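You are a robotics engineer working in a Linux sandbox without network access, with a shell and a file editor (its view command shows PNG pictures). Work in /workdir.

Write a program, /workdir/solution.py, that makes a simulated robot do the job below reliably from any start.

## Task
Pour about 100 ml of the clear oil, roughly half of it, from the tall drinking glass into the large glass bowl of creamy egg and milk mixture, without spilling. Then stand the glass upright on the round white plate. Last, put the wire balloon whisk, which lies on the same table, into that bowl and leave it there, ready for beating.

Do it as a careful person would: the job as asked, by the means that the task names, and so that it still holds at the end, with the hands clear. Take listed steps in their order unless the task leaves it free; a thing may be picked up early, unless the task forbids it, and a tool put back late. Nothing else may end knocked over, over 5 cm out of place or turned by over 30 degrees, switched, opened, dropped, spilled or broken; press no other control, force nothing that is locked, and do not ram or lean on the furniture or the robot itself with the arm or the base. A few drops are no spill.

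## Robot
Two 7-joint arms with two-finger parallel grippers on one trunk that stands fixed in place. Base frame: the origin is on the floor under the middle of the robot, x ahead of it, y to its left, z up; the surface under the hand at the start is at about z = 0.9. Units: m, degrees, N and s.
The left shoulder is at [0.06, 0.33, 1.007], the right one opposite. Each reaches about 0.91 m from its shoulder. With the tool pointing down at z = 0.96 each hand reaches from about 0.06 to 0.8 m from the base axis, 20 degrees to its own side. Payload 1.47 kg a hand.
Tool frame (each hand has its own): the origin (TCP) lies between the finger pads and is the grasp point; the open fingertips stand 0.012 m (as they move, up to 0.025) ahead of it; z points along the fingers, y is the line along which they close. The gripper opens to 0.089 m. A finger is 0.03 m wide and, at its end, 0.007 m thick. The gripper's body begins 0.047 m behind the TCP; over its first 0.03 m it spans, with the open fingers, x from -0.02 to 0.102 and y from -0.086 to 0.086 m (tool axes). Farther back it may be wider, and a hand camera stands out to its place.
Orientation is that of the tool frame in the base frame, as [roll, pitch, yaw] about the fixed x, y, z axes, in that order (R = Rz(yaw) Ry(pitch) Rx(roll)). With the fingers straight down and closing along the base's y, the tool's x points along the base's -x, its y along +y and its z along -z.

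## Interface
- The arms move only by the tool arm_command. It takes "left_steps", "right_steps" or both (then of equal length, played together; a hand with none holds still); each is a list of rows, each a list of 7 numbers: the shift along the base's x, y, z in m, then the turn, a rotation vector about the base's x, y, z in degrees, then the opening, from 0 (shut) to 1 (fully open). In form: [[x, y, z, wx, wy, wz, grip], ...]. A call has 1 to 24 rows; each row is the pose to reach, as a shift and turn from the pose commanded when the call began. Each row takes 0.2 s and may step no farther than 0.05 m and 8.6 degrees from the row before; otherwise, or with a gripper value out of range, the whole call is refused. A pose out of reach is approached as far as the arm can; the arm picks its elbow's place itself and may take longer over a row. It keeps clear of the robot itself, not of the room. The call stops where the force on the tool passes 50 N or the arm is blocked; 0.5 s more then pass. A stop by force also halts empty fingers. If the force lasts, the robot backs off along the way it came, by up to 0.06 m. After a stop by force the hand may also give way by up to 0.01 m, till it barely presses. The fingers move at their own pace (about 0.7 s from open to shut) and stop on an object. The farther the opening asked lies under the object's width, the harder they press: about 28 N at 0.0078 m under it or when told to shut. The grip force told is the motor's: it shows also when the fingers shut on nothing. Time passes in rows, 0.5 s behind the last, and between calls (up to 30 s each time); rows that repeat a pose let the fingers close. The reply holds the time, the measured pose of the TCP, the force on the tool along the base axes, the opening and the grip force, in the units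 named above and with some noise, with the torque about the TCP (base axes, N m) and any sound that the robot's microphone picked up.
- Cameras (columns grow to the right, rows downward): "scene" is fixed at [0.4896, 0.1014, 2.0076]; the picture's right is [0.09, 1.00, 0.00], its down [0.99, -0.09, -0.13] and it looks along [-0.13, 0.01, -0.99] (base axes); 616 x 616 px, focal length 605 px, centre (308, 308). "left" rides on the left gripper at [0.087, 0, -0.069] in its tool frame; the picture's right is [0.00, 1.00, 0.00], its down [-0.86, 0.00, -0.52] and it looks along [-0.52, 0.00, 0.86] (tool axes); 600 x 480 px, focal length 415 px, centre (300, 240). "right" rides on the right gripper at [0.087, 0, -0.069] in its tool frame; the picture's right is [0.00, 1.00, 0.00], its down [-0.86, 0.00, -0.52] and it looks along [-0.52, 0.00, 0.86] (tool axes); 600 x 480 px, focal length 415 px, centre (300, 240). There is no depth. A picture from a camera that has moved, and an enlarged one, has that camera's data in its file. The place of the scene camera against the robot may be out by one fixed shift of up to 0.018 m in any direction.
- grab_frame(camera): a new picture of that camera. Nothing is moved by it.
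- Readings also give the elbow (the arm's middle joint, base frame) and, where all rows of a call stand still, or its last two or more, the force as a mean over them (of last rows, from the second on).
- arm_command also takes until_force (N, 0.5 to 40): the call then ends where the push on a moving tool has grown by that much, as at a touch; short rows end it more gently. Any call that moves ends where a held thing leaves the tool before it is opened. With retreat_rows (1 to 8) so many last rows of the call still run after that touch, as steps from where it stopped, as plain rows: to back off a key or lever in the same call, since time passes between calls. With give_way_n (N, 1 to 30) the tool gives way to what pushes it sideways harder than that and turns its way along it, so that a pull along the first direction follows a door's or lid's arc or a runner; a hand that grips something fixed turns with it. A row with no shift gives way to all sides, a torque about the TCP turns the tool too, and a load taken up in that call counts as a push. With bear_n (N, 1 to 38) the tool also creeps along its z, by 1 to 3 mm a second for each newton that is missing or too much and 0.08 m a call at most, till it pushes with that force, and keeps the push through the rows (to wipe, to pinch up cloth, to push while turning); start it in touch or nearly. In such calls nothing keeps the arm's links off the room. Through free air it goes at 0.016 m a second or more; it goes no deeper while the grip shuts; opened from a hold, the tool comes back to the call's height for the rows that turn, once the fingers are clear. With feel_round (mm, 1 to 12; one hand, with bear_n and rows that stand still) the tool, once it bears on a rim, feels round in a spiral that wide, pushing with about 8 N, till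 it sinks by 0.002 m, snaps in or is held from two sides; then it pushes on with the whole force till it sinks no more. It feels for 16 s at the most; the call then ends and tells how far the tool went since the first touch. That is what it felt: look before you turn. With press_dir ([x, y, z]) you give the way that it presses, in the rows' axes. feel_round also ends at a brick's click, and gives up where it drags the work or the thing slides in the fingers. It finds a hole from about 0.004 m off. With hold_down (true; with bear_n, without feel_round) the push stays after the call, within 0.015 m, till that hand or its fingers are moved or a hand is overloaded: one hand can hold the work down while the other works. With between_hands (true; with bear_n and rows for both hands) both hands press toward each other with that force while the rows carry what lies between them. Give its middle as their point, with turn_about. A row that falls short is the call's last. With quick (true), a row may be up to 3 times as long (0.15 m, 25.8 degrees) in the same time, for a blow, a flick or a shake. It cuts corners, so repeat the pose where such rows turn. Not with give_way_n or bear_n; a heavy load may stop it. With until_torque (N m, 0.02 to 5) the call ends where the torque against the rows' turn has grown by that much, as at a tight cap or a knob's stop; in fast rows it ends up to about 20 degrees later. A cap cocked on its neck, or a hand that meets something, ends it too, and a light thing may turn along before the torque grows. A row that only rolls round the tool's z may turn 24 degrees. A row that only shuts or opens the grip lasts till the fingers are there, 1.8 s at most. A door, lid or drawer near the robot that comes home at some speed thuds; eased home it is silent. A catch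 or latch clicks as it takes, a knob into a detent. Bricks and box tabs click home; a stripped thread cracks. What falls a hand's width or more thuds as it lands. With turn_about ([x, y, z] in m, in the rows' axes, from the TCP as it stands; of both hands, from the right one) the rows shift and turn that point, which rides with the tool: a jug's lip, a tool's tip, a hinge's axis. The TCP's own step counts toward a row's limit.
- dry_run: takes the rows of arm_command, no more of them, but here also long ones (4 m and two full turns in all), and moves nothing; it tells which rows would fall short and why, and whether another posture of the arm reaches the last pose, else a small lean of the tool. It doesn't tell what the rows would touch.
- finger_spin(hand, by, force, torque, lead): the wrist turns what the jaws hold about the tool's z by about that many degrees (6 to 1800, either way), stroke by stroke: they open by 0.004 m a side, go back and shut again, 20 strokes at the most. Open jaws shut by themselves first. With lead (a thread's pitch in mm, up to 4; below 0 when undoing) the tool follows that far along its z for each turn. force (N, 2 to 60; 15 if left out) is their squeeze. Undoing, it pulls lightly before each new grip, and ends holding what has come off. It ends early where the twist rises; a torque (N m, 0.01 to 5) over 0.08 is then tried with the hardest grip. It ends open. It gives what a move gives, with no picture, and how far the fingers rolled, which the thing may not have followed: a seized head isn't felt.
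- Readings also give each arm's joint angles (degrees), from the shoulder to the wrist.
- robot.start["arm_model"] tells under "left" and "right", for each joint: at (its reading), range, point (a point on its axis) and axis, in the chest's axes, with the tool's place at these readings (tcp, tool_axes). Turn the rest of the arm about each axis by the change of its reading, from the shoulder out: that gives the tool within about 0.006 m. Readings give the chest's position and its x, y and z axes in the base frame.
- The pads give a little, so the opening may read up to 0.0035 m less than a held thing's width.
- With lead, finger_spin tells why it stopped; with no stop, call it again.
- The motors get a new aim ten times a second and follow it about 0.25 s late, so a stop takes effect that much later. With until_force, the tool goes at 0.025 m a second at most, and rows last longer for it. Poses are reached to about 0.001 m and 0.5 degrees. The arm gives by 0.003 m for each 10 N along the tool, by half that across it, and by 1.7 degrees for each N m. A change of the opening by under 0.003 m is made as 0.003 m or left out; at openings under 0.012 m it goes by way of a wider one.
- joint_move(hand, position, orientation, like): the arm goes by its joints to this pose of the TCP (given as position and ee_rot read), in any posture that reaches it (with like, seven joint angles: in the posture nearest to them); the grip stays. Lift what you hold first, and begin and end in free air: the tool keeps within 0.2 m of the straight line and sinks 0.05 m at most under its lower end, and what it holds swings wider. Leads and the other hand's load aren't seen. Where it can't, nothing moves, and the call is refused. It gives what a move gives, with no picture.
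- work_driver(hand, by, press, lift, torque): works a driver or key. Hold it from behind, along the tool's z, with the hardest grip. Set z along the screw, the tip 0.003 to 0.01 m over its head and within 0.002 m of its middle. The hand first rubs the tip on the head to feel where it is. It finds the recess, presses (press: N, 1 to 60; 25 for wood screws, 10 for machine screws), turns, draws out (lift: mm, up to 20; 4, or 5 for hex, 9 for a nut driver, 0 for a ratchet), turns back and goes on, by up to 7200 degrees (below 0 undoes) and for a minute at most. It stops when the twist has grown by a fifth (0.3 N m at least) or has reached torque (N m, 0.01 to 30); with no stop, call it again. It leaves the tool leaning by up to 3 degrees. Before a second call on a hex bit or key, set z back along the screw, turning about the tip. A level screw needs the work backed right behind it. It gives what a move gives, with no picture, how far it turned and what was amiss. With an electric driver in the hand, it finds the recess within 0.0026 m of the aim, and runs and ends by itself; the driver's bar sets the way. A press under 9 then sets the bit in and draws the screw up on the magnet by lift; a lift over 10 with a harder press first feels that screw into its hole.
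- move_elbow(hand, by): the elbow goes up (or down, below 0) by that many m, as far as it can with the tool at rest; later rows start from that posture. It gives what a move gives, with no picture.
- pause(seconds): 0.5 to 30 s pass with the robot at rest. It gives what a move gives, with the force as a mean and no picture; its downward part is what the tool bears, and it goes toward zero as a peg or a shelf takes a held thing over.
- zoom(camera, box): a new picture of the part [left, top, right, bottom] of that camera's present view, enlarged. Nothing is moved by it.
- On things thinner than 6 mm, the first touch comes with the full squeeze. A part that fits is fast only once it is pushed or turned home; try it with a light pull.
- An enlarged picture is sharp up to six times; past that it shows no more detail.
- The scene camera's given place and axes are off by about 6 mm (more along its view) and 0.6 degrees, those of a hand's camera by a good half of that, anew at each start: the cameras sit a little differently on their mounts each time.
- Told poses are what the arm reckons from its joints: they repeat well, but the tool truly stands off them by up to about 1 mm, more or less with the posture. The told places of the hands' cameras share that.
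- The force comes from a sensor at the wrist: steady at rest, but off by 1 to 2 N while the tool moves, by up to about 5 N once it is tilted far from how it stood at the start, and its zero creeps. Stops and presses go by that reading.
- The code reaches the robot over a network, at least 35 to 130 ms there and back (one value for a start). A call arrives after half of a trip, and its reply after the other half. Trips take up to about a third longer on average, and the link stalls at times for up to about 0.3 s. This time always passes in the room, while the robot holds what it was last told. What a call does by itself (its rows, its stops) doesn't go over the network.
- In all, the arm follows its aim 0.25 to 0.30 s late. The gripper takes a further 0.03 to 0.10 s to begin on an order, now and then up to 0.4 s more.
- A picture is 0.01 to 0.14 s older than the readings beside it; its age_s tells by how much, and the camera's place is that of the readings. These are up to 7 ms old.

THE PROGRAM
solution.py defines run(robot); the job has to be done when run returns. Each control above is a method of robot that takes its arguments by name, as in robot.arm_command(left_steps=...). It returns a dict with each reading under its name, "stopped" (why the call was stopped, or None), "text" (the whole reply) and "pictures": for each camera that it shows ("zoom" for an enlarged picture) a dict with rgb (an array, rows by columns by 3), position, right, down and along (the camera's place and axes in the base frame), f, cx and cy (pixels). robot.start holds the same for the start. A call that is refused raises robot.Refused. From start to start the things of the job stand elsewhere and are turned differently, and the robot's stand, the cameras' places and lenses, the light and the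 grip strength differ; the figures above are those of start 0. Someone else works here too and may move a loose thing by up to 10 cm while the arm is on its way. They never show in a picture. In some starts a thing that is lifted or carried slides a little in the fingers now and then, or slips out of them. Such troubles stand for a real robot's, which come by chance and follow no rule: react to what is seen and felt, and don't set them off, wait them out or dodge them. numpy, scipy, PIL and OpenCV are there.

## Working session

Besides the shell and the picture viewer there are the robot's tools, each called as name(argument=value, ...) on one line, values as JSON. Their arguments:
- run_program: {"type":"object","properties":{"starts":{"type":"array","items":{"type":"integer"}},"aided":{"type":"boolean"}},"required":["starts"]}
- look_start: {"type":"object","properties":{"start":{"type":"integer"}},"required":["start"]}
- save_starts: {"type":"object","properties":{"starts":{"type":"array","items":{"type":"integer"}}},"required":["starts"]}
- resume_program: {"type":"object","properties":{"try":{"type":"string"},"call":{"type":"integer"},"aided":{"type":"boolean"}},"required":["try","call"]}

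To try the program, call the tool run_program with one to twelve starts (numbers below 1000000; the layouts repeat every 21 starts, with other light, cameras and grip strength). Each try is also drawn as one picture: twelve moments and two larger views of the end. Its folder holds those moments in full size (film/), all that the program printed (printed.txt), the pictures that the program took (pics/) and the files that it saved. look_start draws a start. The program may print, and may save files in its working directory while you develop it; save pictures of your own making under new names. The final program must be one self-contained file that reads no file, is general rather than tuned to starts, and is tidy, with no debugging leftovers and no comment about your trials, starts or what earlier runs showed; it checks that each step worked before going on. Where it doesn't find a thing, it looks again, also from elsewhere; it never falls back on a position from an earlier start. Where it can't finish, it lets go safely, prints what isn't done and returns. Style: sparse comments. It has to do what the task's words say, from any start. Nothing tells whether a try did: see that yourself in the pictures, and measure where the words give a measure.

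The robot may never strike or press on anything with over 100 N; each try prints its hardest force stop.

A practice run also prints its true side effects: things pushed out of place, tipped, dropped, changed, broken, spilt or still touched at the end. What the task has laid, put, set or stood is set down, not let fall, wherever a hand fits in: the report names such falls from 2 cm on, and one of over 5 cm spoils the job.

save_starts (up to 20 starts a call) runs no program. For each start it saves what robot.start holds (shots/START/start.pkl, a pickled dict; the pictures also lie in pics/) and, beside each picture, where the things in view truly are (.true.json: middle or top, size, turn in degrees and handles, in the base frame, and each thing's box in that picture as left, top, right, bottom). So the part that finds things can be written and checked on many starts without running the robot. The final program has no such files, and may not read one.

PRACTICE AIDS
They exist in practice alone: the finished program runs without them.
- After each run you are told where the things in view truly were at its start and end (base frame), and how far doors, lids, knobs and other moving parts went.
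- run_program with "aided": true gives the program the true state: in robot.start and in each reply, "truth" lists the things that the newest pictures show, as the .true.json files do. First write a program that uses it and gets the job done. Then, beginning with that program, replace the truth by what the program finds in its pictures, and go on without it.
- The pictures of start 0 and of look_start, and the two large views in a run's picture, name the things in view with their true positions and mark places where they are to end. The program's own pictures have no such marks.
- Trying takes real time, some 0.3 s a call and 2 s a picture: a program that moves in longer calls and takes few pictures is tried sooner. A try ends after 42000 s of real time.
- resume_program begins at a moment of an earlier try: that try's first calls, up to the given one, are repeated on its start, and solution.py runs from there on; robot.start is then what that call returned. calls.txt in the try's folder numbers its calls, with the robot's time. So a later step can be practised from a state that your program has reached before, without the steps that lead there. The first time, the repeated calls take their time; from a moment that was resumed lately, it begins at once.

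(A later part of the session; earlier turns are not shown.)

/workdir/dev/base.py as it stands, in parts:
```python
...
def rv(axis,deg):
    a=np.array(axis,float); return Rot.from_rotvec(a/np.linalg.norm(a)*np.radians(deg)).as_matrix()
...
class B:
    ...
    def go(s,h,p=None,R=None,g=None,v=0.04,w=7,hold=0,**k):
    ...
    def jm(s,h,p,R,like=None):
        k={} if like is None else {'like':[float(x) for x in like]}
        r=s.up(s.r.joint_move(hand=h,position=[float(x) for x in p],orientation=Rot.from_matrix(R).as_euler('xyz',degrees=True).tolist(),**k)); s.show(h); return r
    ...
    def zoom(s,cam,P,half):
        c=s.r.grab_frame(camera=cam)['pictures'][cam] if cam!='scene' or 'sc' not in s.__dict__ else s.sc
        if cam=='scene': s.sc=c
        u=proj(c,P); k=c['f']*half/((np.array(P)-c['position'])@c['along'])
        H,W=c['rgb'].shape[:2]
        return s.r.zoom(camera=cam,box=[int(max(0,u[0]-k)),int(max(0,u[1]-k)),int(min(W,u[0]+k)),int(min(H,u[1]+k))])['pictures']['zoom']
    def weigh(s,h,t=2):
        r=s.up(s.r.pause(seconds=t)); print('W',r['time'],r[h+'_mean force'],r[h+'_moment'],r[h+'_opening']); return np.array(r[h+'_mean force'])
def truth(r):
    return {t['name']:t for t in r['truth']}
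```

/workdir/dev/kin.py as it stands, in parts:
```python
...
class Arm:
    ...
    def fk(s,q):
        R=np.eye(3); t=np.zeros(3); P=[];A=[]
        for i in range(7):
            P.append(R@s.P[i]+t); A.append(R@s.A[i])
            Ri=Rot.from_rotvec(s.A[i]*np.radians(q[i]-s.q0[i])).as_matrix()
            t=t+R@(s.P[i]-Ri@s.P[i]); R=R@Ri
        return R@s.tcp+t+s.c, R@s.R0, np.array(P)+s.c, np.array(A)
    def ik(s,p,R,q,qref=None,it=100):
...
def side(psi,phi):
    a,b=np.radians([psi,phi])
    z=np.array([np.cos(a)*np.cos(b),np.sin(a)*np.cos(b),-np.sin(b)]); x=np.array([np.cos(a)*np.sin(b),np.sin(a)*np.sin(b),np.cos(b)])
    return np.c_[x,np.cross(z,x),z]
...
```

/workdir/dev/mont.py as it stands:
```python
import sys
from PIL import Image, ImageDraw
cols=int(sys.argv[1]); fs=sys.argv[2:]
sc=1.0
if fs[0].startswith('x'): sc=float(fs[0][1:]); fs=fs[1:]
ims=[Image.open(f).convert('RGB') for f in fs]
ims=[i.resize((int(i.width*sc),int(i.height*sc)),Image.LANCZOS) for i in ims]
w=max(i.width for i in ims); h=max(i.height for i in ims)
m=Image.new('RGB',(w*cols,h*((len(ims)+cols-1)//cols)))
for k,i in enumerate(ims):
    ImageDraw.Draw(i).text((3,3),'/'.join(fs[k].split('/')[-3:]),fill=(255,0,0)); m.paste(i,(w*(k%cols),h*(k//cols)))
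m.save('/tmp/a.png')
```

View /tmp/a.png

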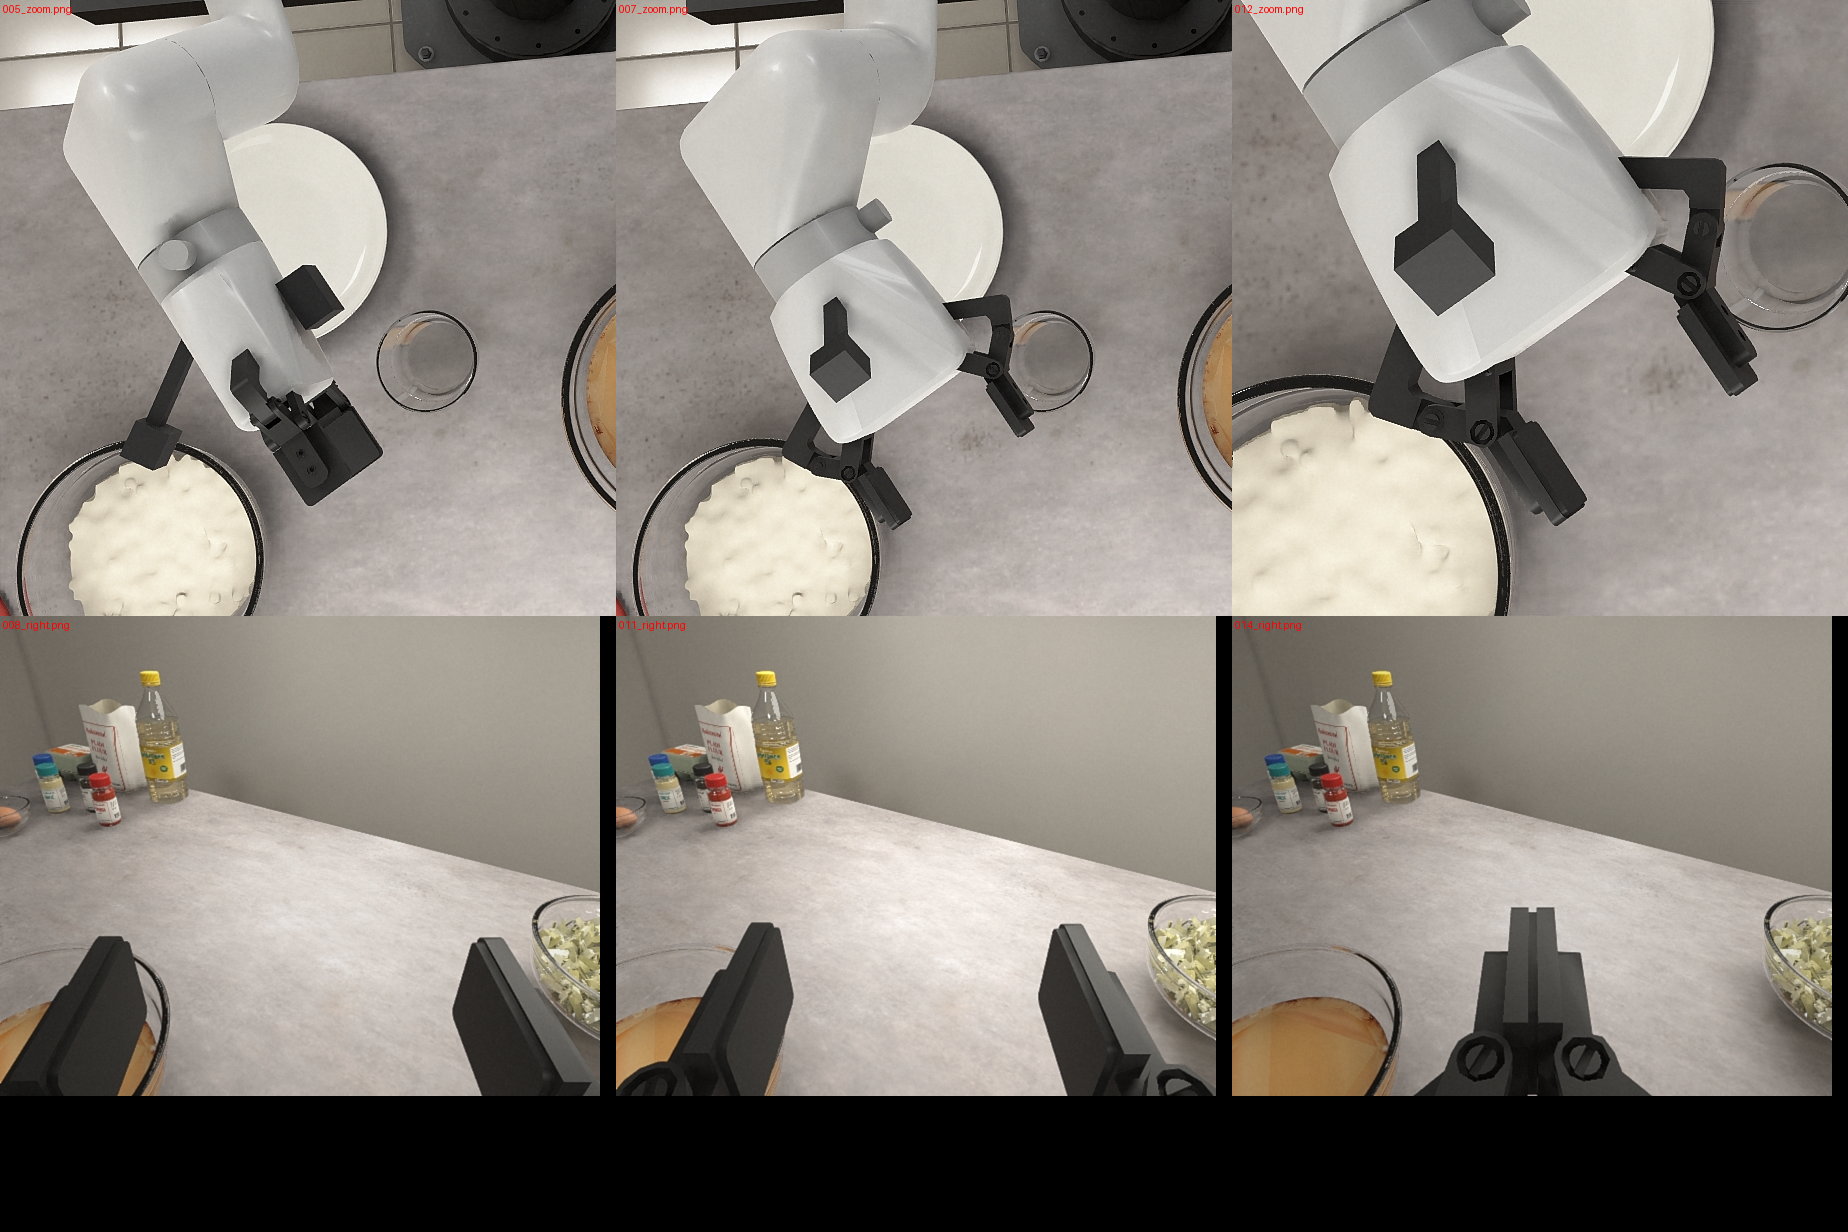

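```bash
cd /workdir && cat > /tmp/t.py <<'EOF'
import sys; sys.path.insert(0,'dev')
from kin import *
np.set_printoptions(precision=1,suppress=True,linewidth=160)
def track(a,q,p,R,n):
    p0,R0,_,_=a.fk(q); w=Rot.from_matrix(R@R0.T).as_rotvec()
    for t in np.arange(1,n+1)/n:
        q,e=a.ik(p0+(p-p0)*t,Rot.from_rotvec(w*t).as_matrix()@R0,q)
    return q
a=Arm('left')
print(track(a,a.q0,np.array([0.3,0.4,1.3]),a.R0,12),'[58.5, -35.9, -30.7, 79.3, -23.0, 130.1, -162.5]')
a=Arm('right')
print(track(a,np.array([-30.2, -19.9, 47.8, 123.3, 148.0, 27.0, -45.8]),np.array([0.6,-0.1,1.2]),side(30,0),26),'[-55.2, -40.7, 63.8, 127.1, 143.5, 40.0, -111.0]')
EOF
python3 /tmp/t.py
```

```text
[  51.6  -33.7  -29.4   79.7  -20.3  128.5 -166.5] [58.5, -35.9, -30.7, 79.3, -23.0, 130.1, -162.5]
[ -55.2  -40.5   63.9  126.9  143.2   39.6 -111. ] [-55.2, -40.7, 63.8, 127.1, 143.5, 40.0, -111.0]
```

```bash
cd /workdir && cat > /tmp/t.py <<'EOF'
import sys; sys.path.insert(0,'dev')
from kin import *
np.set_printoptions(precision=3,suppress=True,linewidth=160)
def track(a,q,p,R,n=10):
    p0,R0,_,_=a.fk(q); w=Rot.from_matrix(R@R0.T).as_rotvec()
    for t in np.arange(1,n+1)/n:
        q,e=a.ik(p0+(p-p0)*t,Rot.from_rotvec(w*t).as_matrix()@R0,q)
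    _,_,P,A=a.fk(q)
    print('  ',q.round(0),round(e,3),'elbow',P[3],'wrist',P[5])
    return q
def rz(d): return Rot.from_euler('z',d,degrees=True).as_matrix()
a=Arm('right')
for seed in ([0,10,10,130,130,50,-120],[60,-20,-50,130,70,50,-100]):
  for psi,pp,pl in ((45,45,70),(60,60,80),(70,60,90)):
    print(seed,psi)
    R=side(psi,15); g=np.array([0.55,-0.07,0.965])
    q,e=a.ik(g-R[:,2]*0.1+[0,0,0.1],R,seed,qref=np.array(seed))
    q=track(a,q,g-R[:,2]*0.1,R)
    q=track(a,q,g,R)
    R=side(pp,15); p=np.array([0.6,0.15,1.08])+R[:,1]*0.07
    q=track(a,q,p,R)
    q2=track(a,q,p,R@rz(-80))
    R=side(pl,15); p=np.array([0.43,-0.21,0.975])
    q=track(a,q,p,R)
    q=track(a,q,p-R[:,2]*0.07,R)
EOF
python3 /tmp/t.py
```

```text
[0, 10, 10, 130, 130, 50, -120] 45
   [  -0.  -22.   15.  156.  130.   43. -141.] 0.0 elbow [-0.003 -0.316  1.298] wrist [ 0.29  -0.262  1.112]
   [   0.   -0.   22.  139.  143.   38. -155.] 0.0 elbow [ 0.107 -0.31   1.3  ] wrist [ 0.372 -0.203  1.096]
   [  15.   24.   26.   88.  148.    5. -160.] 0.0 elbow [ 0.212 -0.265  1.255] wrist [ 0.476 -0.037  1.213]
   [  96.   52.  -82.  101.  136.   41. -173.] 0.0 elbow [ 0.087 -0.09   1.181] wrist [ 0.428 -0.014  1.148]
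   [ -30.  -15.   13.  154.   84.   80. -139.] 0.0 elbow [ 0.042 -0.306  1.303] wrist [ 0.306 -0.403  1.094]
   [ -37.  -17.    5.  153.   72.   88. -137.] 0.0 elbow [ 0.035 -0.306  1.303] wrist [ 0.282 -0.466  1.111]
[0, 10, 10, 130, 130, 50, -120] 60
   [  -4.  -11.    6.  148.  104.   59. -136.] 0.0 elbow [ 0.053 -0.324  1.305] wrist [ 0.344 -0.321  1.108]
   [   2.    3.   13.  136.  117.   50. -143.] 0.0 elbow [ 0.128 -0.316  1.297] wrist [ 0.399 -0.24   1.088]
   [  17.   26.   21.   90.  103.   21. -119.] 0.0 elbow [ 0.218 -0.262  1.25 ] wrist [ 0.489 -0.05   1.18 ]
   [  87.   57.  -84.   97.  135.   64. -173.] 0.0 elbow [ 0.127 -0.084  1.161] wrist [ 0.476 -0.053  1.148]
   [ -16.   -7.   -2.  147.   74.   83. -140.] 0.0 elbow [ 0.074 -0.336  1.304] wrist [ 0.343 -0.421  1.095]
   [ -22.   -7.   -8.  142.   65.   92. -139.] 0.0 elbow [ 0.074 -0.344  1.304] wrist [ 0.33  -0.488  1.112]
[0, 10, 10, 130, 130, 50, -120] 70
   [  -7.   -3.    3.  139.   91.   68. -135.] 0.0 elbow [ 0.099 -0.332  1.302] wrist [ 0.389 -0.353  1.106]
   [   0.    7.   10.  132.  103.   58. -139.] 0.0 elbow [ 0.149 -0.32   1.291] wrist [ 0.427 -0.263  1.084]
   [  19.   25.   19.   90.  103.   21. -119.] 0.0 elbow [ 0.216 -0.259  1.251] wrist [ 0.489 -0.05   1.179]
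   [  87.   57.  -84.   97.  135.   64. -173.] 0.0 elbow [ 0.127 -0.084  1.161] wrist [ 0.476 -0.053  1.148]
   [ -15.   -0.   -3.  138.   67.   90. -141.] 0.0 elbow [ 0.11  -0.346  1.3  ] wrist [ 0.382 -0.433  1.096]
   [ -20.    2.   -8.  132.   60.   99. -141.] 0.0 elbow [ 0.118 -0.359  1.298] wrist [ 0.382 -0.501  1.114]
[60, -20, -50, 130, 70, 50, -100] 45
   [  37.  -22.  -21.  154.  132.   33. -152.] 0.0 elbow [ 0.02  -0.384  1.297] wrist [ 0.3  -0.27  1.12]
   [  40.   -0.  -18.  139.  143.   38. -155.] 0.0 elbow [ 0.108 -0.311  1.3  ] wrist [ 0.372 -0.204  1.096]
   [  46.   21.   -9.   92.  135.   12. -135.] 0.0 elbow [ 0.175 -0.225  1.261] wrist [ 0.453 -0.02   1.196]
   [  96.   52.  -82.  101.  136.   41. -173.] 0.0 elbow [ 0.087 -0.09   1.181] wrist [ 0.428 -0.014  1.148]
   [  20.  -18.  -34.  155.   78.   66. -137.] 0.0 elbow [ 0.022 -0.376  1.299] wrist [ 0.304 -0.403  1.092]
   [  12.  -23.  -41.  154.   64.   74. -132.] 0.0 elbow [-0.008 -0.38   1.293] wrist [ 0.277 -0.466  1.106]
[60, -20, -50, 130, 70, 50, -100] 60
   [  62.  -21.  -56.  147.   98.   41. -140.] 0.0 elbow [ 0.062 -0.418  1.291] wrist [ 0.347 -0.322  1.111]
   [  71.    6.  -57.  137.  118.   54. -141.] 0.0 elbow [ 0.12  -0.29   1.296] wrist [ 0.397 -0.239  1.086]
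   [  70.   32.  -49.   93.  118.   43. -108.] 0.0 elbow [ 0.16  -0.171  1.238] wrist [ 0.482 -0.05   1.167]
   [  87.   57.  -84.   97.  135.   64. -173.] 0.0 elbow [ 0.127 -0.084  1.161] wrist [ 0.476 -0.053  1.148]
   [  54.  -22.  -68.  148.   63.   65. -133.] 0.0 elbow [ 0.046 -0.433  1.286] wrist [ 0.337 -0.422  1.089]
   [  46.  -25.  -71.  144.   52.   73. -129.] 0.0 elbow [ 0.021 -0.443  1.28 ] wrist [ 0.321 -0.489  1.103]
[60, -20, -50, 130, 70, 50, -100] 70
   [  69.   -9.  -71.  139.   87.   61. -135.] 0.0 elbow [ 0.097 -0.373  1.299] wrist [ 0.389 -0.353  1.106]
   [  72.   16.  -65.  133.  109.   71. -135.] 0.0 elbow [ 0.136 -0.249  1.283] wrist [ 0.423 -0.263  1.081]
   [  75.   35.  -57.   94.  121.   47. -106.] 0.0 elbow [ 0.152 -0.155  1.23 ] wrist [ 0.481 -0.05   1.164]
   [  87.   57.  -84.   97.  135.   64. -173.] 0.0 elbow [ 0.127 -0.084  1.161] wrist [ 0.476 -0.053  1.148]
   [  72.   -7.  -88.  139.   64.   85. -139.] 0.0 elbow [ 0.1   -0.377  1.298] wrist [ 0.38  -0.434  1.094]
   [  74.  -12.  -99.  133.   53.   89. -135.] 0.0 elbow [ 0.091 -0.412  1.292] wrist [ 0.376 -0.502  1.109]
```

```bash
cd /workdir && cat > dev/e2.py <<'EOF'
def run(robot):
    b=B(robot); T=truth(robot.start)
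    G=np.array(T['drinking glass']['centre']); Bw=np.array(T['large glass mixing bowl']['centre']); Pl=np.array(T['side plate']['centre'])
    b.go('left',[0.35,0.45,1.25])
    R=side(60,15); g=np.array([G[0],G[1],0.965]); h=np.array([*R[:2,2],0]); h/=np.linalg.norm(h)
    b.jm('right',g-h*0.12+[0,0,0.15],R,like=[-4,-11,6,148,104,59,-136])
    robot.grab_frame(camera='right')
    b.go('right',g-h*0.12,R,hold=1)
    robot.grab_frame(camera='right')
    b.go('right',g-h*0.07,R,hold=1)
    robot.grab_frame(camera='right')
    g=g-h*0.004
    b.go('right',g,R,v=0.015,hold=1)
    robot.grab_frame(camera='right')
    b.weigh('right')
    b.go('right',g=0.5,hold=0)
    b.weigh('right')
    robot.grab_frame(camera='right')
    b.zoom('scene',G,0.12)
    b.go('right',g+[0,0,0.03],R,v=0.01,hold=1)
    b.weigh('right')
    b.go('right',g+[0,0,0.14],R,v=0.02,hold=1)
    b.weigh('right')
    robot.grab_frame(camera='right')
    at=R.T@[0,0,1]; ct=R.T@(np.array([G[0],G[1],1.008])-g)
    def pose(al):
        Ra=R@rv([0,0,1],max(al,0.01)); a=Ra@at; d=-(np.array([0,0,1])-a*a[2]); d/=np.linalg.norm(d)
        lip=Ra@ct+0.041*d
        low=min((Ra@ct-0.108*a+0.034*d)[2],(Ra@[0,0.085,-0.07])[2])
        p=np.array([Bw[0],Bw[1],0])-lip-R[:,1]*0.015; p[2]=1.003+0.02-low
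        return p,Ra@np.eye(3),np.degrees(np.arccos(a[2]))
    p,Ra,_=pose(0); b.go('right',[p[0],p[1],g[2]+0.14],R,v=0.02,hold=1)
    als=[0,20,35,45,50,55,58,61,64,67,70,73]
    for al in als+als[::-1][1:]:
        p,Ra,th=pose(al); b.go('right',p,Ra,v=0.01,w=1.5,hold=1)
        print('alpha',al,'theta',th); b.weigh('right',1.5); b.weigh('right',1.5)
        if al in (45,64,73): robot.grab_frame(camera='right'); b.zoom('scene',Bw+[0,0,0.1],0.16)
    R2=side(80,15); off=R2@ct
    p=np.array([Pl[0]-off[0],Pl[1]-off[1],g[2]+0.14]); b.go('right',p,R2,v=0.025,hold=1)
    robot.grab_frame(camera='right'); b.weigh('right')
    p[2]=g[2]+0.03; b.go('right',p,R2,v=0.02,hold=1)
    robot.grab_frame(camera='right')
    p[2]=g[2]-0.005; print(b.go('right',p,R2,v=0.002,until_force=3)['text'])
    b.weigh('right')
    b.go('right',g=1); b.weigh('right')
    p,_=b.pose('right'); b.go('right',p-0.08*np.array([*R2[:2,2],0]),v=0.015)
    robot.grab_frame(camera='right')
    p,_=b.pose('right'); b.go('right',p+[0,0,0.15])
EOF
cat dev/base.py dev/e2.py > solution.py
```

```text
(no output)
```

run_program(starts=[0], aided=true)

```text
start 0: the program ran to its end; ended at 191 s after 112 calls; force stops 0; side effects: none; picture: runs/005_start0/film.png
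truly, at the start (base frame, m): drinking glass middle [0.55, -0.07, 0.954], turned -90.0 degrees; large glass mixing bowl middle [0.6, 0.15, 0.952], turned -90.0 degrees; side plate middle [0.43, -0.21, 0.91], turned -90.0 degrees; balloon whisk middle [0.451, 0.43, 0.922], turned 0.0 degrees
truly, at the end (base frame, m): drinking glass middle [0.431, -0.21, 0.96], turned -70.0 degrees; large glass mixing bowl middle [0.6, 0.15, 0.952], turned -90.0 degrees; side plate middle [0.43, -0.21, 0.91], turned -90.0 degrees; balloon whisk middle [0.451, 0.43, 0.922], turned 0.0 degrees; glass flour bowl middle [0.69, -0.315, 0.945], turned -70.0 degrees; rubber spatula middle [0.68, -0.49, 0.906], turned 3.0 degrees
3, 1.0875] [179.6, -75.2, 60.6] [25.7, 16.6, 23.0, 98.9, 127.1, 12.8, -137.4] [-1.7, -0.7, -2.1] [-0.04, -0.1, -0.15] 0.0757 27.9
alpha 0 theta 0.009659258215969503
W 165.7 [-1.53, -0.59, -2.21] [-0.04, -0.09, -0.12] 0.0757
W 167.9 [-1.52, -0.6, -2.22] [-0.02, -0.1, -0.14] 0.0757
172.2 right [0.4293, -0.2138, 1.1053] [179.5, -74.9, 80.3] [-5.7, -22.0, -12.2, 139.8, 69.4, 86.7, -118.4] [-1.3, -0.2, -2.6] [-0.01, -0.11, -0.18] 0.0757 28.0
W 174.8 [-1.34, -0.16, -2.44] [-0.02, -0.1, -0.17] 0.0757
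176.8 right [0.4293, -0.2141, 0.9948] [-179.1, -74.9, 79.5] [-4.8, -10.0, -13.6, 145.8, 71.7, 83.3, -135.7] [-1.3, -0.7, -2.4] [-0.02, -0.09, -0.16] 0.0757 28.1
STOP stopped in row 15 (right hand): the force on the tool changed by as much as was asked; the commanded pose now lies on the row's line, as far along as the tool got
180.5 right [0.4292, -0.2142, 0.9712] [179.7, -75.1, 80.5] [-4.6, -6.6, -13.8, 146.5, 73.0, 82.8, -140.1] [-1.3, -0.3, -0.1] [-0.06, -0.15, -0.16] 0.0757 27.5
time: 180.5
left_position: [0.35, 0.4505, 1.2501]
left_ee_rot: [-179.9, 0.1, -180.0]
left_ft_force: [-0.2, -0.3, 0.1]
left_moment: [0.07, -0.03, 0.0]
left_opening: 0.0887
left_grasp_force: 0.0
left_joint angles: [66.2, -41.5, -40.9, 86.1, -31.2, 123.4, -165.3]
left_elbow: [0.0249, 0.494, 1.2531]
right_position: [0.4292, -0.2142, 0.9712]
right_ee_rot: [179.7, -75.1, 80.5]
right_ft_force: [-1.3, -0.3, -0.1]
right_moment: [-0.06, -0.15, -0.16]
right_opening: 0.0757
right_grasp_force: 27.5
right_joint angles: [-4.6, -6.6, -13.8, 146.5, 73.0, 82.8, -140.1]
right_elbow: [0.0761, -0.3438, 1.3039]
right joints allow a turn about the tool's z of: [310.0, -30.0]
chest position: [-0.0, -0.0, 1.0071]
chest axes: [[1.0, 0.0, 0.0], [0.0, 1.0, 0.0], [0.0, 0.0, 1.0]]
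stopped in row 15 (right hand): the force on the tool changed by as much as was asked; the commanded pose now lies on the row's line, as far along as the tool got
W 183.0 [-1.12, -0.22, 0.26] [-0.08, -0.17, -0.14] 0.0757
184.1 right [0.4292, -0.2142, 0.9712] [179.6, -75.1, 80.6] [-4.6, -6.6, -13.8, 146.5, 73.0, 82.8, -140.1] [-1.2, -0.4, 0.6] [-0.07, -0.09, -0.16] 0.0887 0.0
W 186.7 [-1.25, -0.44, 0.52] [-0.07, -0.1, -0.18] 0.0887
188.5 right [0.4154, -0.2904, 0.9714] [179.4, -75.1, 80.5] [-11.2, -2.9, -20.9, 142.0, 63.1, 91.7, -142.6] [-1.3, -0.1, 0.4] [-0.04, -0.09, -0.17] 0.0887 0.2
190.8 right [0.4159, -0.2901, 1.1203] [179.6, -75.1, 80.3] [-11.3, -18.4, -20.0, 133.4, 62.0, 98.4, -119.8] [-1.5, -0.5, 0.0] [0.01, -0.11, -0.19] 0.0887 0.1
```

```bash
cd /workdir/runs/005_start0; head -22 printed.txt | cut -c1-200; grep -A2 alpha printed.txt | grep -v '^--' | paste - - - | cut -c1-200; ls pics
```

```text
2.2 left [0.3501, 0.4503, 1.249] [-179.8, 0.0, 179.9] [66.3, -41.7, -41.0, 86.2, -31.2, 123.4, -165.2] [-0.1, -0.5, 0.2] [0.05, -0.01, 0.01] 0.0887 0.0
4.8 right [0.4898, -0.1744, 1.1148] [-179.8, -75.2, 60.0] [-4.3, -27.0, 1.6, 143.8, 88.7, 60.0, -112.7] [-1.7, -0.2, 0.3] [-0.03, -0.14, -0.18] 0.0887 0.0
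6.5 right [0.4902, -0.1733, 0.965] [-179.8, -75.0, 59.7] [-3.2, -9.7, 0.6, 151.0, 102.4, 61.3, -140.7] [-1.4, -0.5, 0.3] [0.0, -0.12, -0.12] 0.0887 0.0
7.8 right [0.5149, -0.1302, 0.9651] [-179.8, -75.0, 59.7] [0.7, -4.8, 5.0, 145.6, 109.4, 56.5, -141.7] [-1.7, -0.4, 0.2] [0.0, -0.15, -0.18] 0.0887 0.0
9.7 right [0.5481, -0.0742, 0.9653] [-179.9, -74.9, 59.8] [5.0, 2.7, 9.4, 136.7, 116.4, 50.0, -143.0] [-1.8, -0.7, 0.0] [0.03, -0.17, -0.16] 0.0887 0.1
W 12.4 [-1.58, -0.75, -0.01] [0.04, -0.17, -0.15] 0.0887
13.4 right [0.5479, -0.074, 0.9653] [179.7, -75.0, 60.2] [5.0, 2.7, 9.4, 136.7, 116.5, 50.1, -143.3] [-1.8, -0.8, 0.2] [0.01, -0.22, -0.11] 0.0757 27.8
W 16.0 [-1.84, -0.77, 0.16] [-0.01, -0.21, -0.13] 0.0757
17.6 right [0.5479, -0.0736, 0.994] [-179.8, -74.9, 59.7] [5.2, -1.1, 9.6, 136.3, 113.8, 48.4, -137.9] [-1.5, -0.6, -3.9] [0.02, -0.15, -0.12] 0.0757 28.1
W 20.2 [-1.48, -0.36, -3.87] [0.02, -0.16, -0.16] 0.0757
22.2 right [0.5482, -0.0732, 1.1053] [-180.0, -74.9, 59.9] [5.5, -11.9, 9.8, 131.3, 100.9, 44.6, -117.0] [-1.6, -0.4, -4.1] [0.06, -0.16, -0.17] 0.0757 27.8
W 24.8 [-1.38, -0.39, -4.11] [0.05, -0.15, -0.15] 0.0757
29.1 right [0.5494, 0.1741, 1.1059] [-179.9, -74.8, 60.2] [23.9, 15.8, 25.8, 97.9, 120.9, 10.7, -131.0] [-1.6, -0.7, -3.7] [0.01, -0.14, -0.13] 0.0757 28.2
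31.2 right [0.5499, 0.1748, 1.0879] [178.1, -75.0, 61.6] [25.5, 16.8, 23.5, 98.4, 128.3, 12.0, -138.9] [-1.7, -0.5, -3.6] [-0.02, -0.12, -0.16] 0.0757 28.2
alpha 0 theta 0.009659258215969503
W 33.2 [-1.67, -0.54, -3.61] [-0.04, -0.11, -0.16] 0.0757
W 35.3 [-1.66, -0.51, -3.59] [-0.02, -0.12, -0.17] 0.0757
38.9 right [0.5394, 0.1825, 1.0958] [-127.6, -65.1, 5.1] [23.2, 16.7, 27.8, 97.7, 128.9, 10.0, -119.3] [-1.6, -0.6, -4.0] [0.02, -0.17, -0.15] 0.0757 28.1
alpha 20 theta 19.311871610423314
W 41.0 [-1.6, -0.49, -3.86] [0.02, -0.17, -0.17] 0.0757
W 43.1 [-1.59, -0.49, -3.84] [0.02, -0.17, -0.16] 0.0757
45.9 right [0.5368, 0.1879, 1.0955] [-115.0, -52.3, -9.9] [19.9, 18.1, 32.6, 96.1, 132.2, 7.9, -109.1] [-1.5, -0.6, -3.7] [-0.03, -0.16, -0.13] 0.0757 27.5
alpha 0 theta 0.009659258215969503	W 33.2 [-1.67, -0.54, -3.61] [-0.04, -0.11, -0.16] 0.0757	W 35.3 [-1.66, -0.51, -3.59] [-0.02, -0.12, -0.17] 0.0757
alpha 20 theta 19.311871610423314	W 41.0 [-1.6, -0.49, -3.86] [0.02, -0.17, -0.17] 0.0757	W 43.1 [-1.59, -0.49, -3.84] [0.02, -0.17, -0.16] 0.0757
alpha 35 theta 33.77093497344809	W 48.0 [-1.57, -0.5, -3.78] [-0.06, -0.14, -0.13] 0.0757	W 50.0 [-1.56, -0.51, -3.8] [-0.01, -0.17, -0.14] 0.0757
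alpha 45 theta 43.387303686765904	W 54.3 [-1.47, -0.48, -3.61] [-0.06, -0.17, -0.17] 0.0757	W 56.4 [-1.45, -0.44, -3.63] [-0.05, -0.16, -0.13] 0.0757
alpha 50 theta 48.185869461526174	W 60.3 [-1.56, -0.49, -3.86] [0.0, -0.18, -0.13] 0.0757	W 62.4 [-1.55, -0.49, -3.87] [0.0, -0.18, -0.15] 0.0757
alpha 55 theta 52.97658152732365	W 66.0 [-1.32, -0.42, -3.2] [-0.07, -0.14, -0.14] 0.0757	W 68.1 [-1.34, -0.43, -3.15] [-0.07, -0.14, -0.13] 0.0757
alpha 58 theta 55.846724998972185	W 71.4 [-1.78, -0.73, -3.34] [-0.01, -0.18, -0.17] 0.0757	W 73.5 [-1.77, -0.74, -3.29] [-0.03, -0.16, -0.15] 0.0757
alpha 61 theta 58.713294743124486	W 76.8 [-1.58, -0.39, -3.26] [-0.03, -0.18, -0.14] 0.0757	W 78.8 [-1.59, -0.39, -3.22] [-0.04, -0.19, -0.16] 0.0757
alpha 64 theta 61.575966608250795	W 82.3 [-1.37, -0.44, -3.15] [-0.01, -0.17, -0.13] 0.0757	W 84.4 [-1.4, -0.42, -3.1] [-0.01, -0.17, -0.15] 0.0757
alpha 67 theta 64.43438810828347	W 88.1 [-1.75, -0.48, -2.98] [-0.01, -0.18, -0.17] 0.0757	W 90.1 [-1.75, -0.48, -2.93] [0.01, -0.19, -0.15] 0.0757
alpha 70 theta 67.28817476173323	W 93.4 [-1.86, -0.34, -2.85] [-0.03, -0.19, -0.21] 0.0757	W 95.5 [-1.89, -0.33, -2.81] [-0.02, -0.19, -0.18] 0.0757
alpha 73 theta 70.13690590385897	W 99.0 [-1.68, -0.41, -2.49] [-0.05, -0.16, -0.16] 0.0757	W 101.1 [-1.67, -0.41, -2.47] [-0.05, -0.17, -0.19] 0.0757
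alpha 70 theta 67.28817476173323	W 104.7 [-1.59, -0.68, -2.16] [-0.07, -0.13, -0.14] 0.0757	W 106.9 [-1.59, -0.71, -2.18] [-0.06, -0.13, -0.15] 0.0757
alpha 67 theta 64.43438810828347	W 110.4 [-1.4, -0.34, -2.5] [-0.01, -0.17, -0.13] 0.0757	W 112.5 [-1.38, -0.36, -2.48] [-0.04, -0.16, -0.15] 0.0757
alpha 64 theta 61.575966608250795	W 115.8 [-1.53, -0.79, -2.6] [0.0, -0.18, -0.15] 0.0757	W 117.8 [-1.53, -0.8, -2.6] [0.01, -0.18, -0.14] 0.0757
alpha 61 theta 58.713294743124486	W 121.5 [-1.46, -0.5, -2.31] [-0.03, -0.16, -0.13] 0.0757	W 123.6 [-1.45, -0.53, -2.33] [-0.07, -0.14, -0.14] 0.0757
alpha 58 theta 55.846724998972185	W 127.1 [-1.64, -0.75, -2.61] [-0.01, -0.17, -0.15] 0.0757	W 129.2 [-1.64, -0.76, -2.62] [-0.02, -0.17, -0.17] 0.0757
alpha 55 theta 52.97658152732365	W 132.7 [-1.56, -0.5, -2.55] [-0.02, -0.16, -0.15] 0.0757	W 134.8 [-1.56, -0.49, -2.57] [-0.01, -0.17, -0.16] 0.0757
alpha 50 theta 48.185869461526174	W 138.5 [-1.56, -0.59, -2.62] [-0.02, -0.17, -0.16] 0.0757	W 140.5 [-1.55, -0.6, -2.61] [0.0, -0.18, -0.17] 0.0757
alpha 45 theta 43.387303686765904	W 144.2 [-1.43, -0.34, -2.49] [-0.02, -0.15, -0.16] 0.0757	W 146.3 [-1.43, -0.34, -2.49] [-0.01, -0.16, -0.15] 0.0757
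alpha 35 theta 33.77093497344809	W 150.8 [-1.76, -0.68, -2.6] [0.04, -0.19, -0.16] 0.0757	W 152.8 [-1.77, -0.68, -2.61] [0.02, -0.19, -0.18] 0.0757
alpha 20 theta 19.311871610423314	W 157.9 [-1.64, -0.67, -2.65] [0.01, -0.14, -0.12] 0.0757	W 160.0 [-1.66, -0.67, -2.63] [0.0, -0.15, -0.13] 0.0757
alpha 0 theta 0.009659258215969503	W 165.7 [-1.53, -0.59, -2.21] [-0.04, -0.09, -0.12] 0.0757	W 167.9 [-1.52, -0.6, -2.22] [-0.02, -0.1, -0.14] 0.0757
000_left.json
000_left.png
000_right.json
000_right.png
000_scene.json
000_scene.png
003_right.json
003_right.png
006_right.json
006_right.png
008_right.json
008_right.png
010_right.json
010_right.png
015_right.json
015_right.png
016_scene.json
016_scene.png
017_zoom.json
017_zoom.png
023_right.json
023_right.png
042_right.json
042_right.png
043_zoom.json
043_zoom.png
064_right.json
064_right.png
065_zoom.json
065_zoom.png
078_right.json
078_right.png
079_zoom.json
079_zoom.png
092_right.json
092_right.png
093_zoom.json
093_zoom.png
112_right.json
112_right.png
113_zoom.json
113_zoom.png
127_right.json
127_right.png
131_right.json
131_right.png
138_right.json
138_right.png
```

View /workdir/runs/005_start0/film.png

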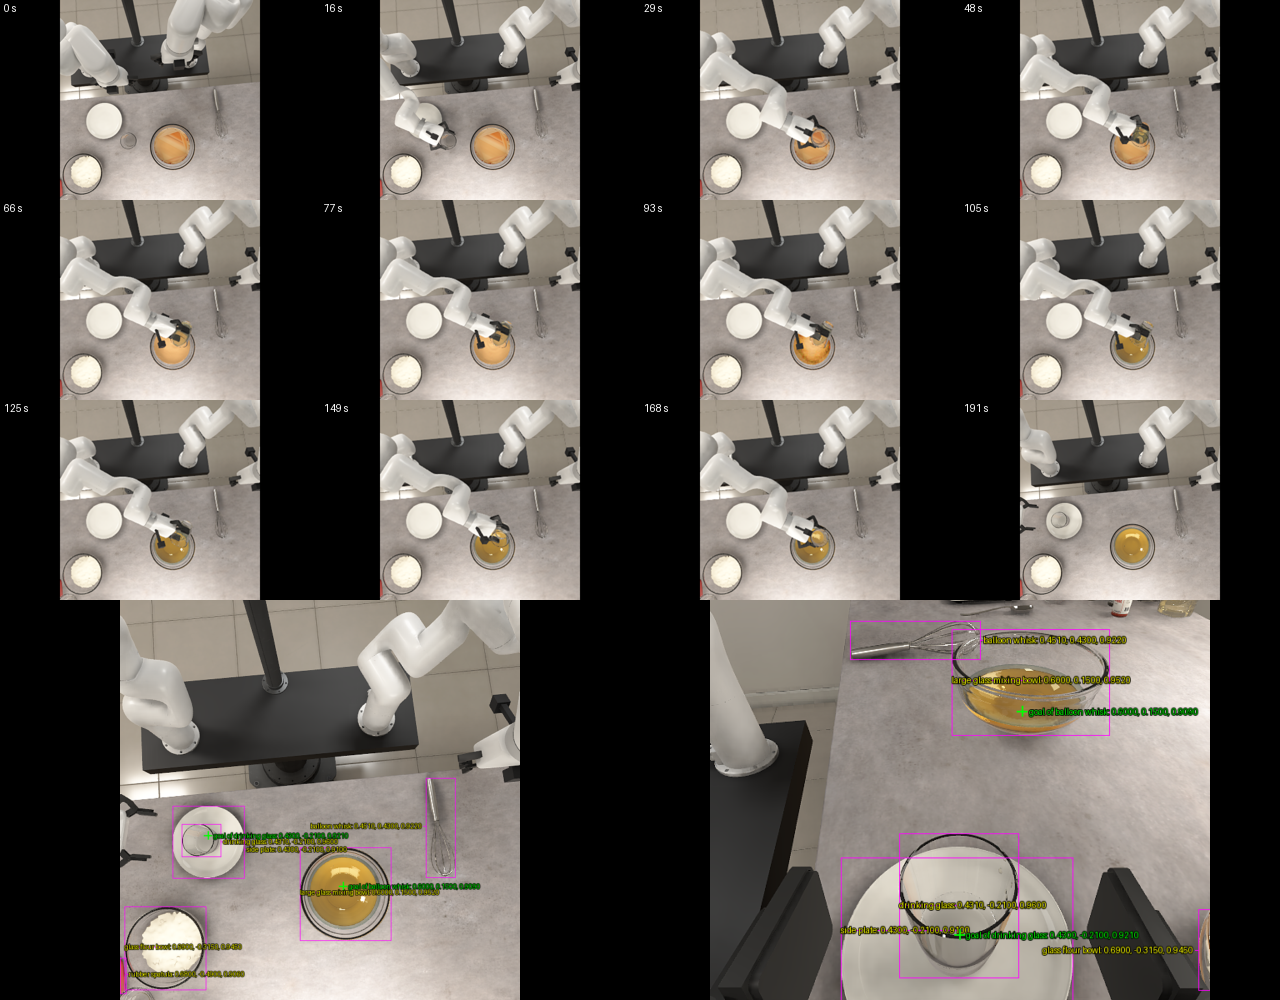

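```bash
cd /workdir/runs/005_start0/pics; python3 /workdir/dev/mont.py 3 003_right.png 006_right.png 008_right.png 010_right.png 015_right.png 023_right.png 064_right.png 078_right.png 127_right.png
```

```text
(no output)
```

View /tmp/a.png

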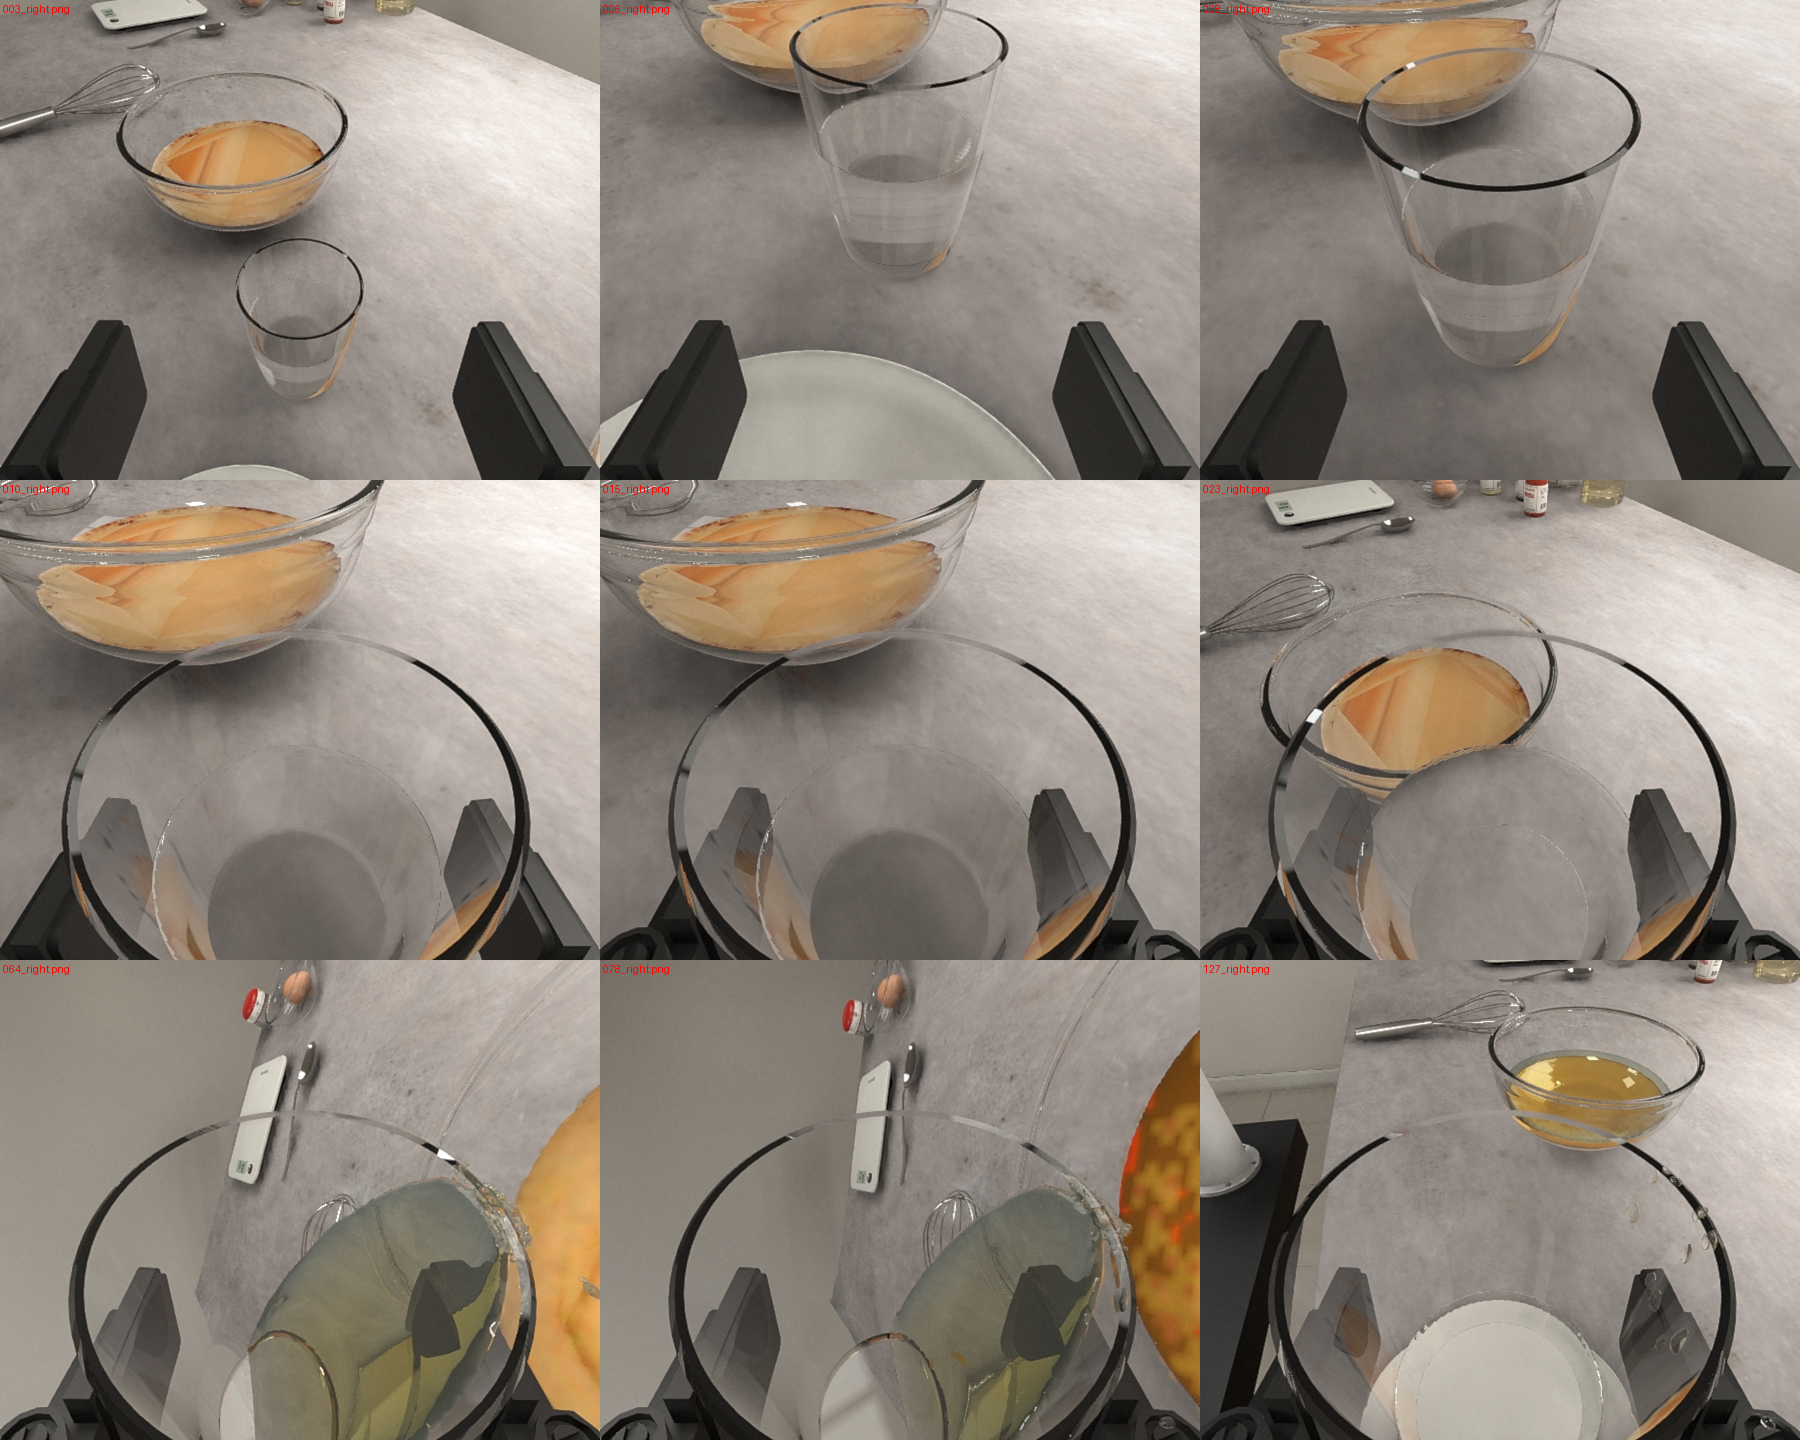

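```bash
cd /workdir && sed -n 1,26p runs/005_start0/calls.txt | paste -s; cat > dev/e3.py <<'EOF'
def run(robot):
    b=B(robot); b.g['right']=0.5
    def cyc(d,n,name):
        out=[]
        for i in range(n):
            r=robot.arm_command(right_steps=[list(d)+[0.5]]+[[0]*6+[0.5]]*5)
            m=r['right_mean force']
            r=robot.pause(seconds=0.6)
            out.append(m+r['right_mean force'])
        out=np.array(out); print(name,r['time'],'mean',out.mean(0),'sd',out.std(0)); print(out[:,5])
    cyc([0,0,0.002,0,0,0],12,'z2')
    cyc([0,0,0.01,0,0,0],12,'z10')
    cyc([0,0,-0.01,0,0,0],12,'z-10')
    cyc([0.01,0,0,0,0,0],12,'x10')
    cyc([0,0,0,0,0,3],12,'yaw3')
    cyc([0,0,0,0,0,0],12,'none')
EOF
cat dev/base.py dev/e3.py > solution.py
```

```text
1 2.2 s arm_command	2 4.8 s joint_move	3 4.9 s grab_frame	4 6.5 s arm_command	5 6.6 s grab_frame	6 7.8 s arm_command	7 7.9 s grab_frame	8 9.7 s arm_command	9 9.8 s grab_frame	10 12.4 s pause	11 13.4 s arm_command	12 16.0 s pause	13 16.0 s grab_frame	14 16.1 s grab_frame	15 16.2 s zoom	16 17.6 s arm_command	17 20.2 s pause	18 22.2 s arm_command	19 24.8 s pause	20 24.9 s grab_frame	21 29.1 s arm_command	22 31.2 s arm_command	23 33.2 s pause	24 35.3 s pause	25 38.9 s arm_command	26 41.0 s pause
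```

resume_program(try="005_start0", call=19)

```text
start 0: the program ran to its end; ended at 241 s after 144 calls; force stops 0; side effects: oil glass is still touched; picture: runs/006_start0/film.png
truly, at the start (base frame, m): drinking glass middle [0.55, -0.07, 0.954], turned -90.0 degrees; large glass mixing bowl middle [0.6, 0.15, 0.952], turned -90.0 degrees; side plate middle [0.43, -0.21, 0.91], turned -90.0 degrees; balloon whisk middle [0.451, 0.43, 0.922], turned 0.0 degrees
truly, at the end (base frame, m): drinking glass middle [0.55, -0.07, 1.094], turned -90.0 degrees; large glass mixing bowl middle [0.6, 0.15, 0.952], turned -90.0 degrees; side plate middle [0.43, -0.21, 0.91], turned -90.0 degrees; balloon whisk middle [0.451, 0.43, 0.922], turned 0.0 degrees; glass flour bowl middle [0.69, -0.315, 0.945], turned -70.0 degrees
z2 60.8 mean [-1.4267 -0.5583 -3.7042 -1.4233 -0.56   -3.7008] sd [0.1128 0.1277 0.11   0.1239 0.1285 0.1098]
[-3.66 -3.69 -3.72 -3.65 -3.61 -3.56 -3.86 -3.79 -3.61 -3.7  -3.95 -3.61]
z10 96.7 mean [-1.5717 -0.4933 -3.6317 -1.5925 -0.5033 -3.5567] sd [0.0967 0.1046 0.1476 0.1014 0.1034 0.1432]
[-3.59 -3.76 -3.63 -3.64 -3.67 -3.55 -3.32 -3.52 -3.68 -3.39 -3.64 -3.29]
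z-10 132.7 mean [-1.6167 -0.505  -3.56   -1.6133 -0.4867 -3.6217] sd [0.0947 0.1045 0.1081 0.0896 0.1312 0.1487]
[-3.49 -3.38 -3.57 -3.41 -3.6  -3.57 -3.79 -3.56 -3.71 -3.84 -3.71 -3.83]
x10 168.6 mean [-1.645  -0.5167 -3.6633 -1.5158 -0.475  -3.6758] sd [0.1072 0.103  0.1297 0.1333 0.1252 0.151 ]
[-3.67 -3.68 -3.58 -3.52 -3.83 -3.88 -3.77 -3.61 -3.8  -3.54 -3.37 -3.86]
yaw3 204.5 mean [-1.5333 -0.6058 -3.6092 -1.595  -0.5425 -3.6067] sd [0.0987 0.12   0.1008 0.1134 0.1545 0.1293]
[-3.6  -3.58 -3.34 -3.61 -3.68 -3.71 -3.4  -3.7  -3.53 -3.83 -3.62 -3.68]
none 240.5 mean [-1.7775 -0.4575 -3.6867 -1.7808 -0.4558 -3.6842] sd [0.0283 0.0277 0.0243 0.0298 0.0236 0.0198]
[-3.69 -3.67 -3.65 -3.66 -3.67 -3.68 -3.67 -3.69 -3.71 -3.71 -3.7  -3.71]
```

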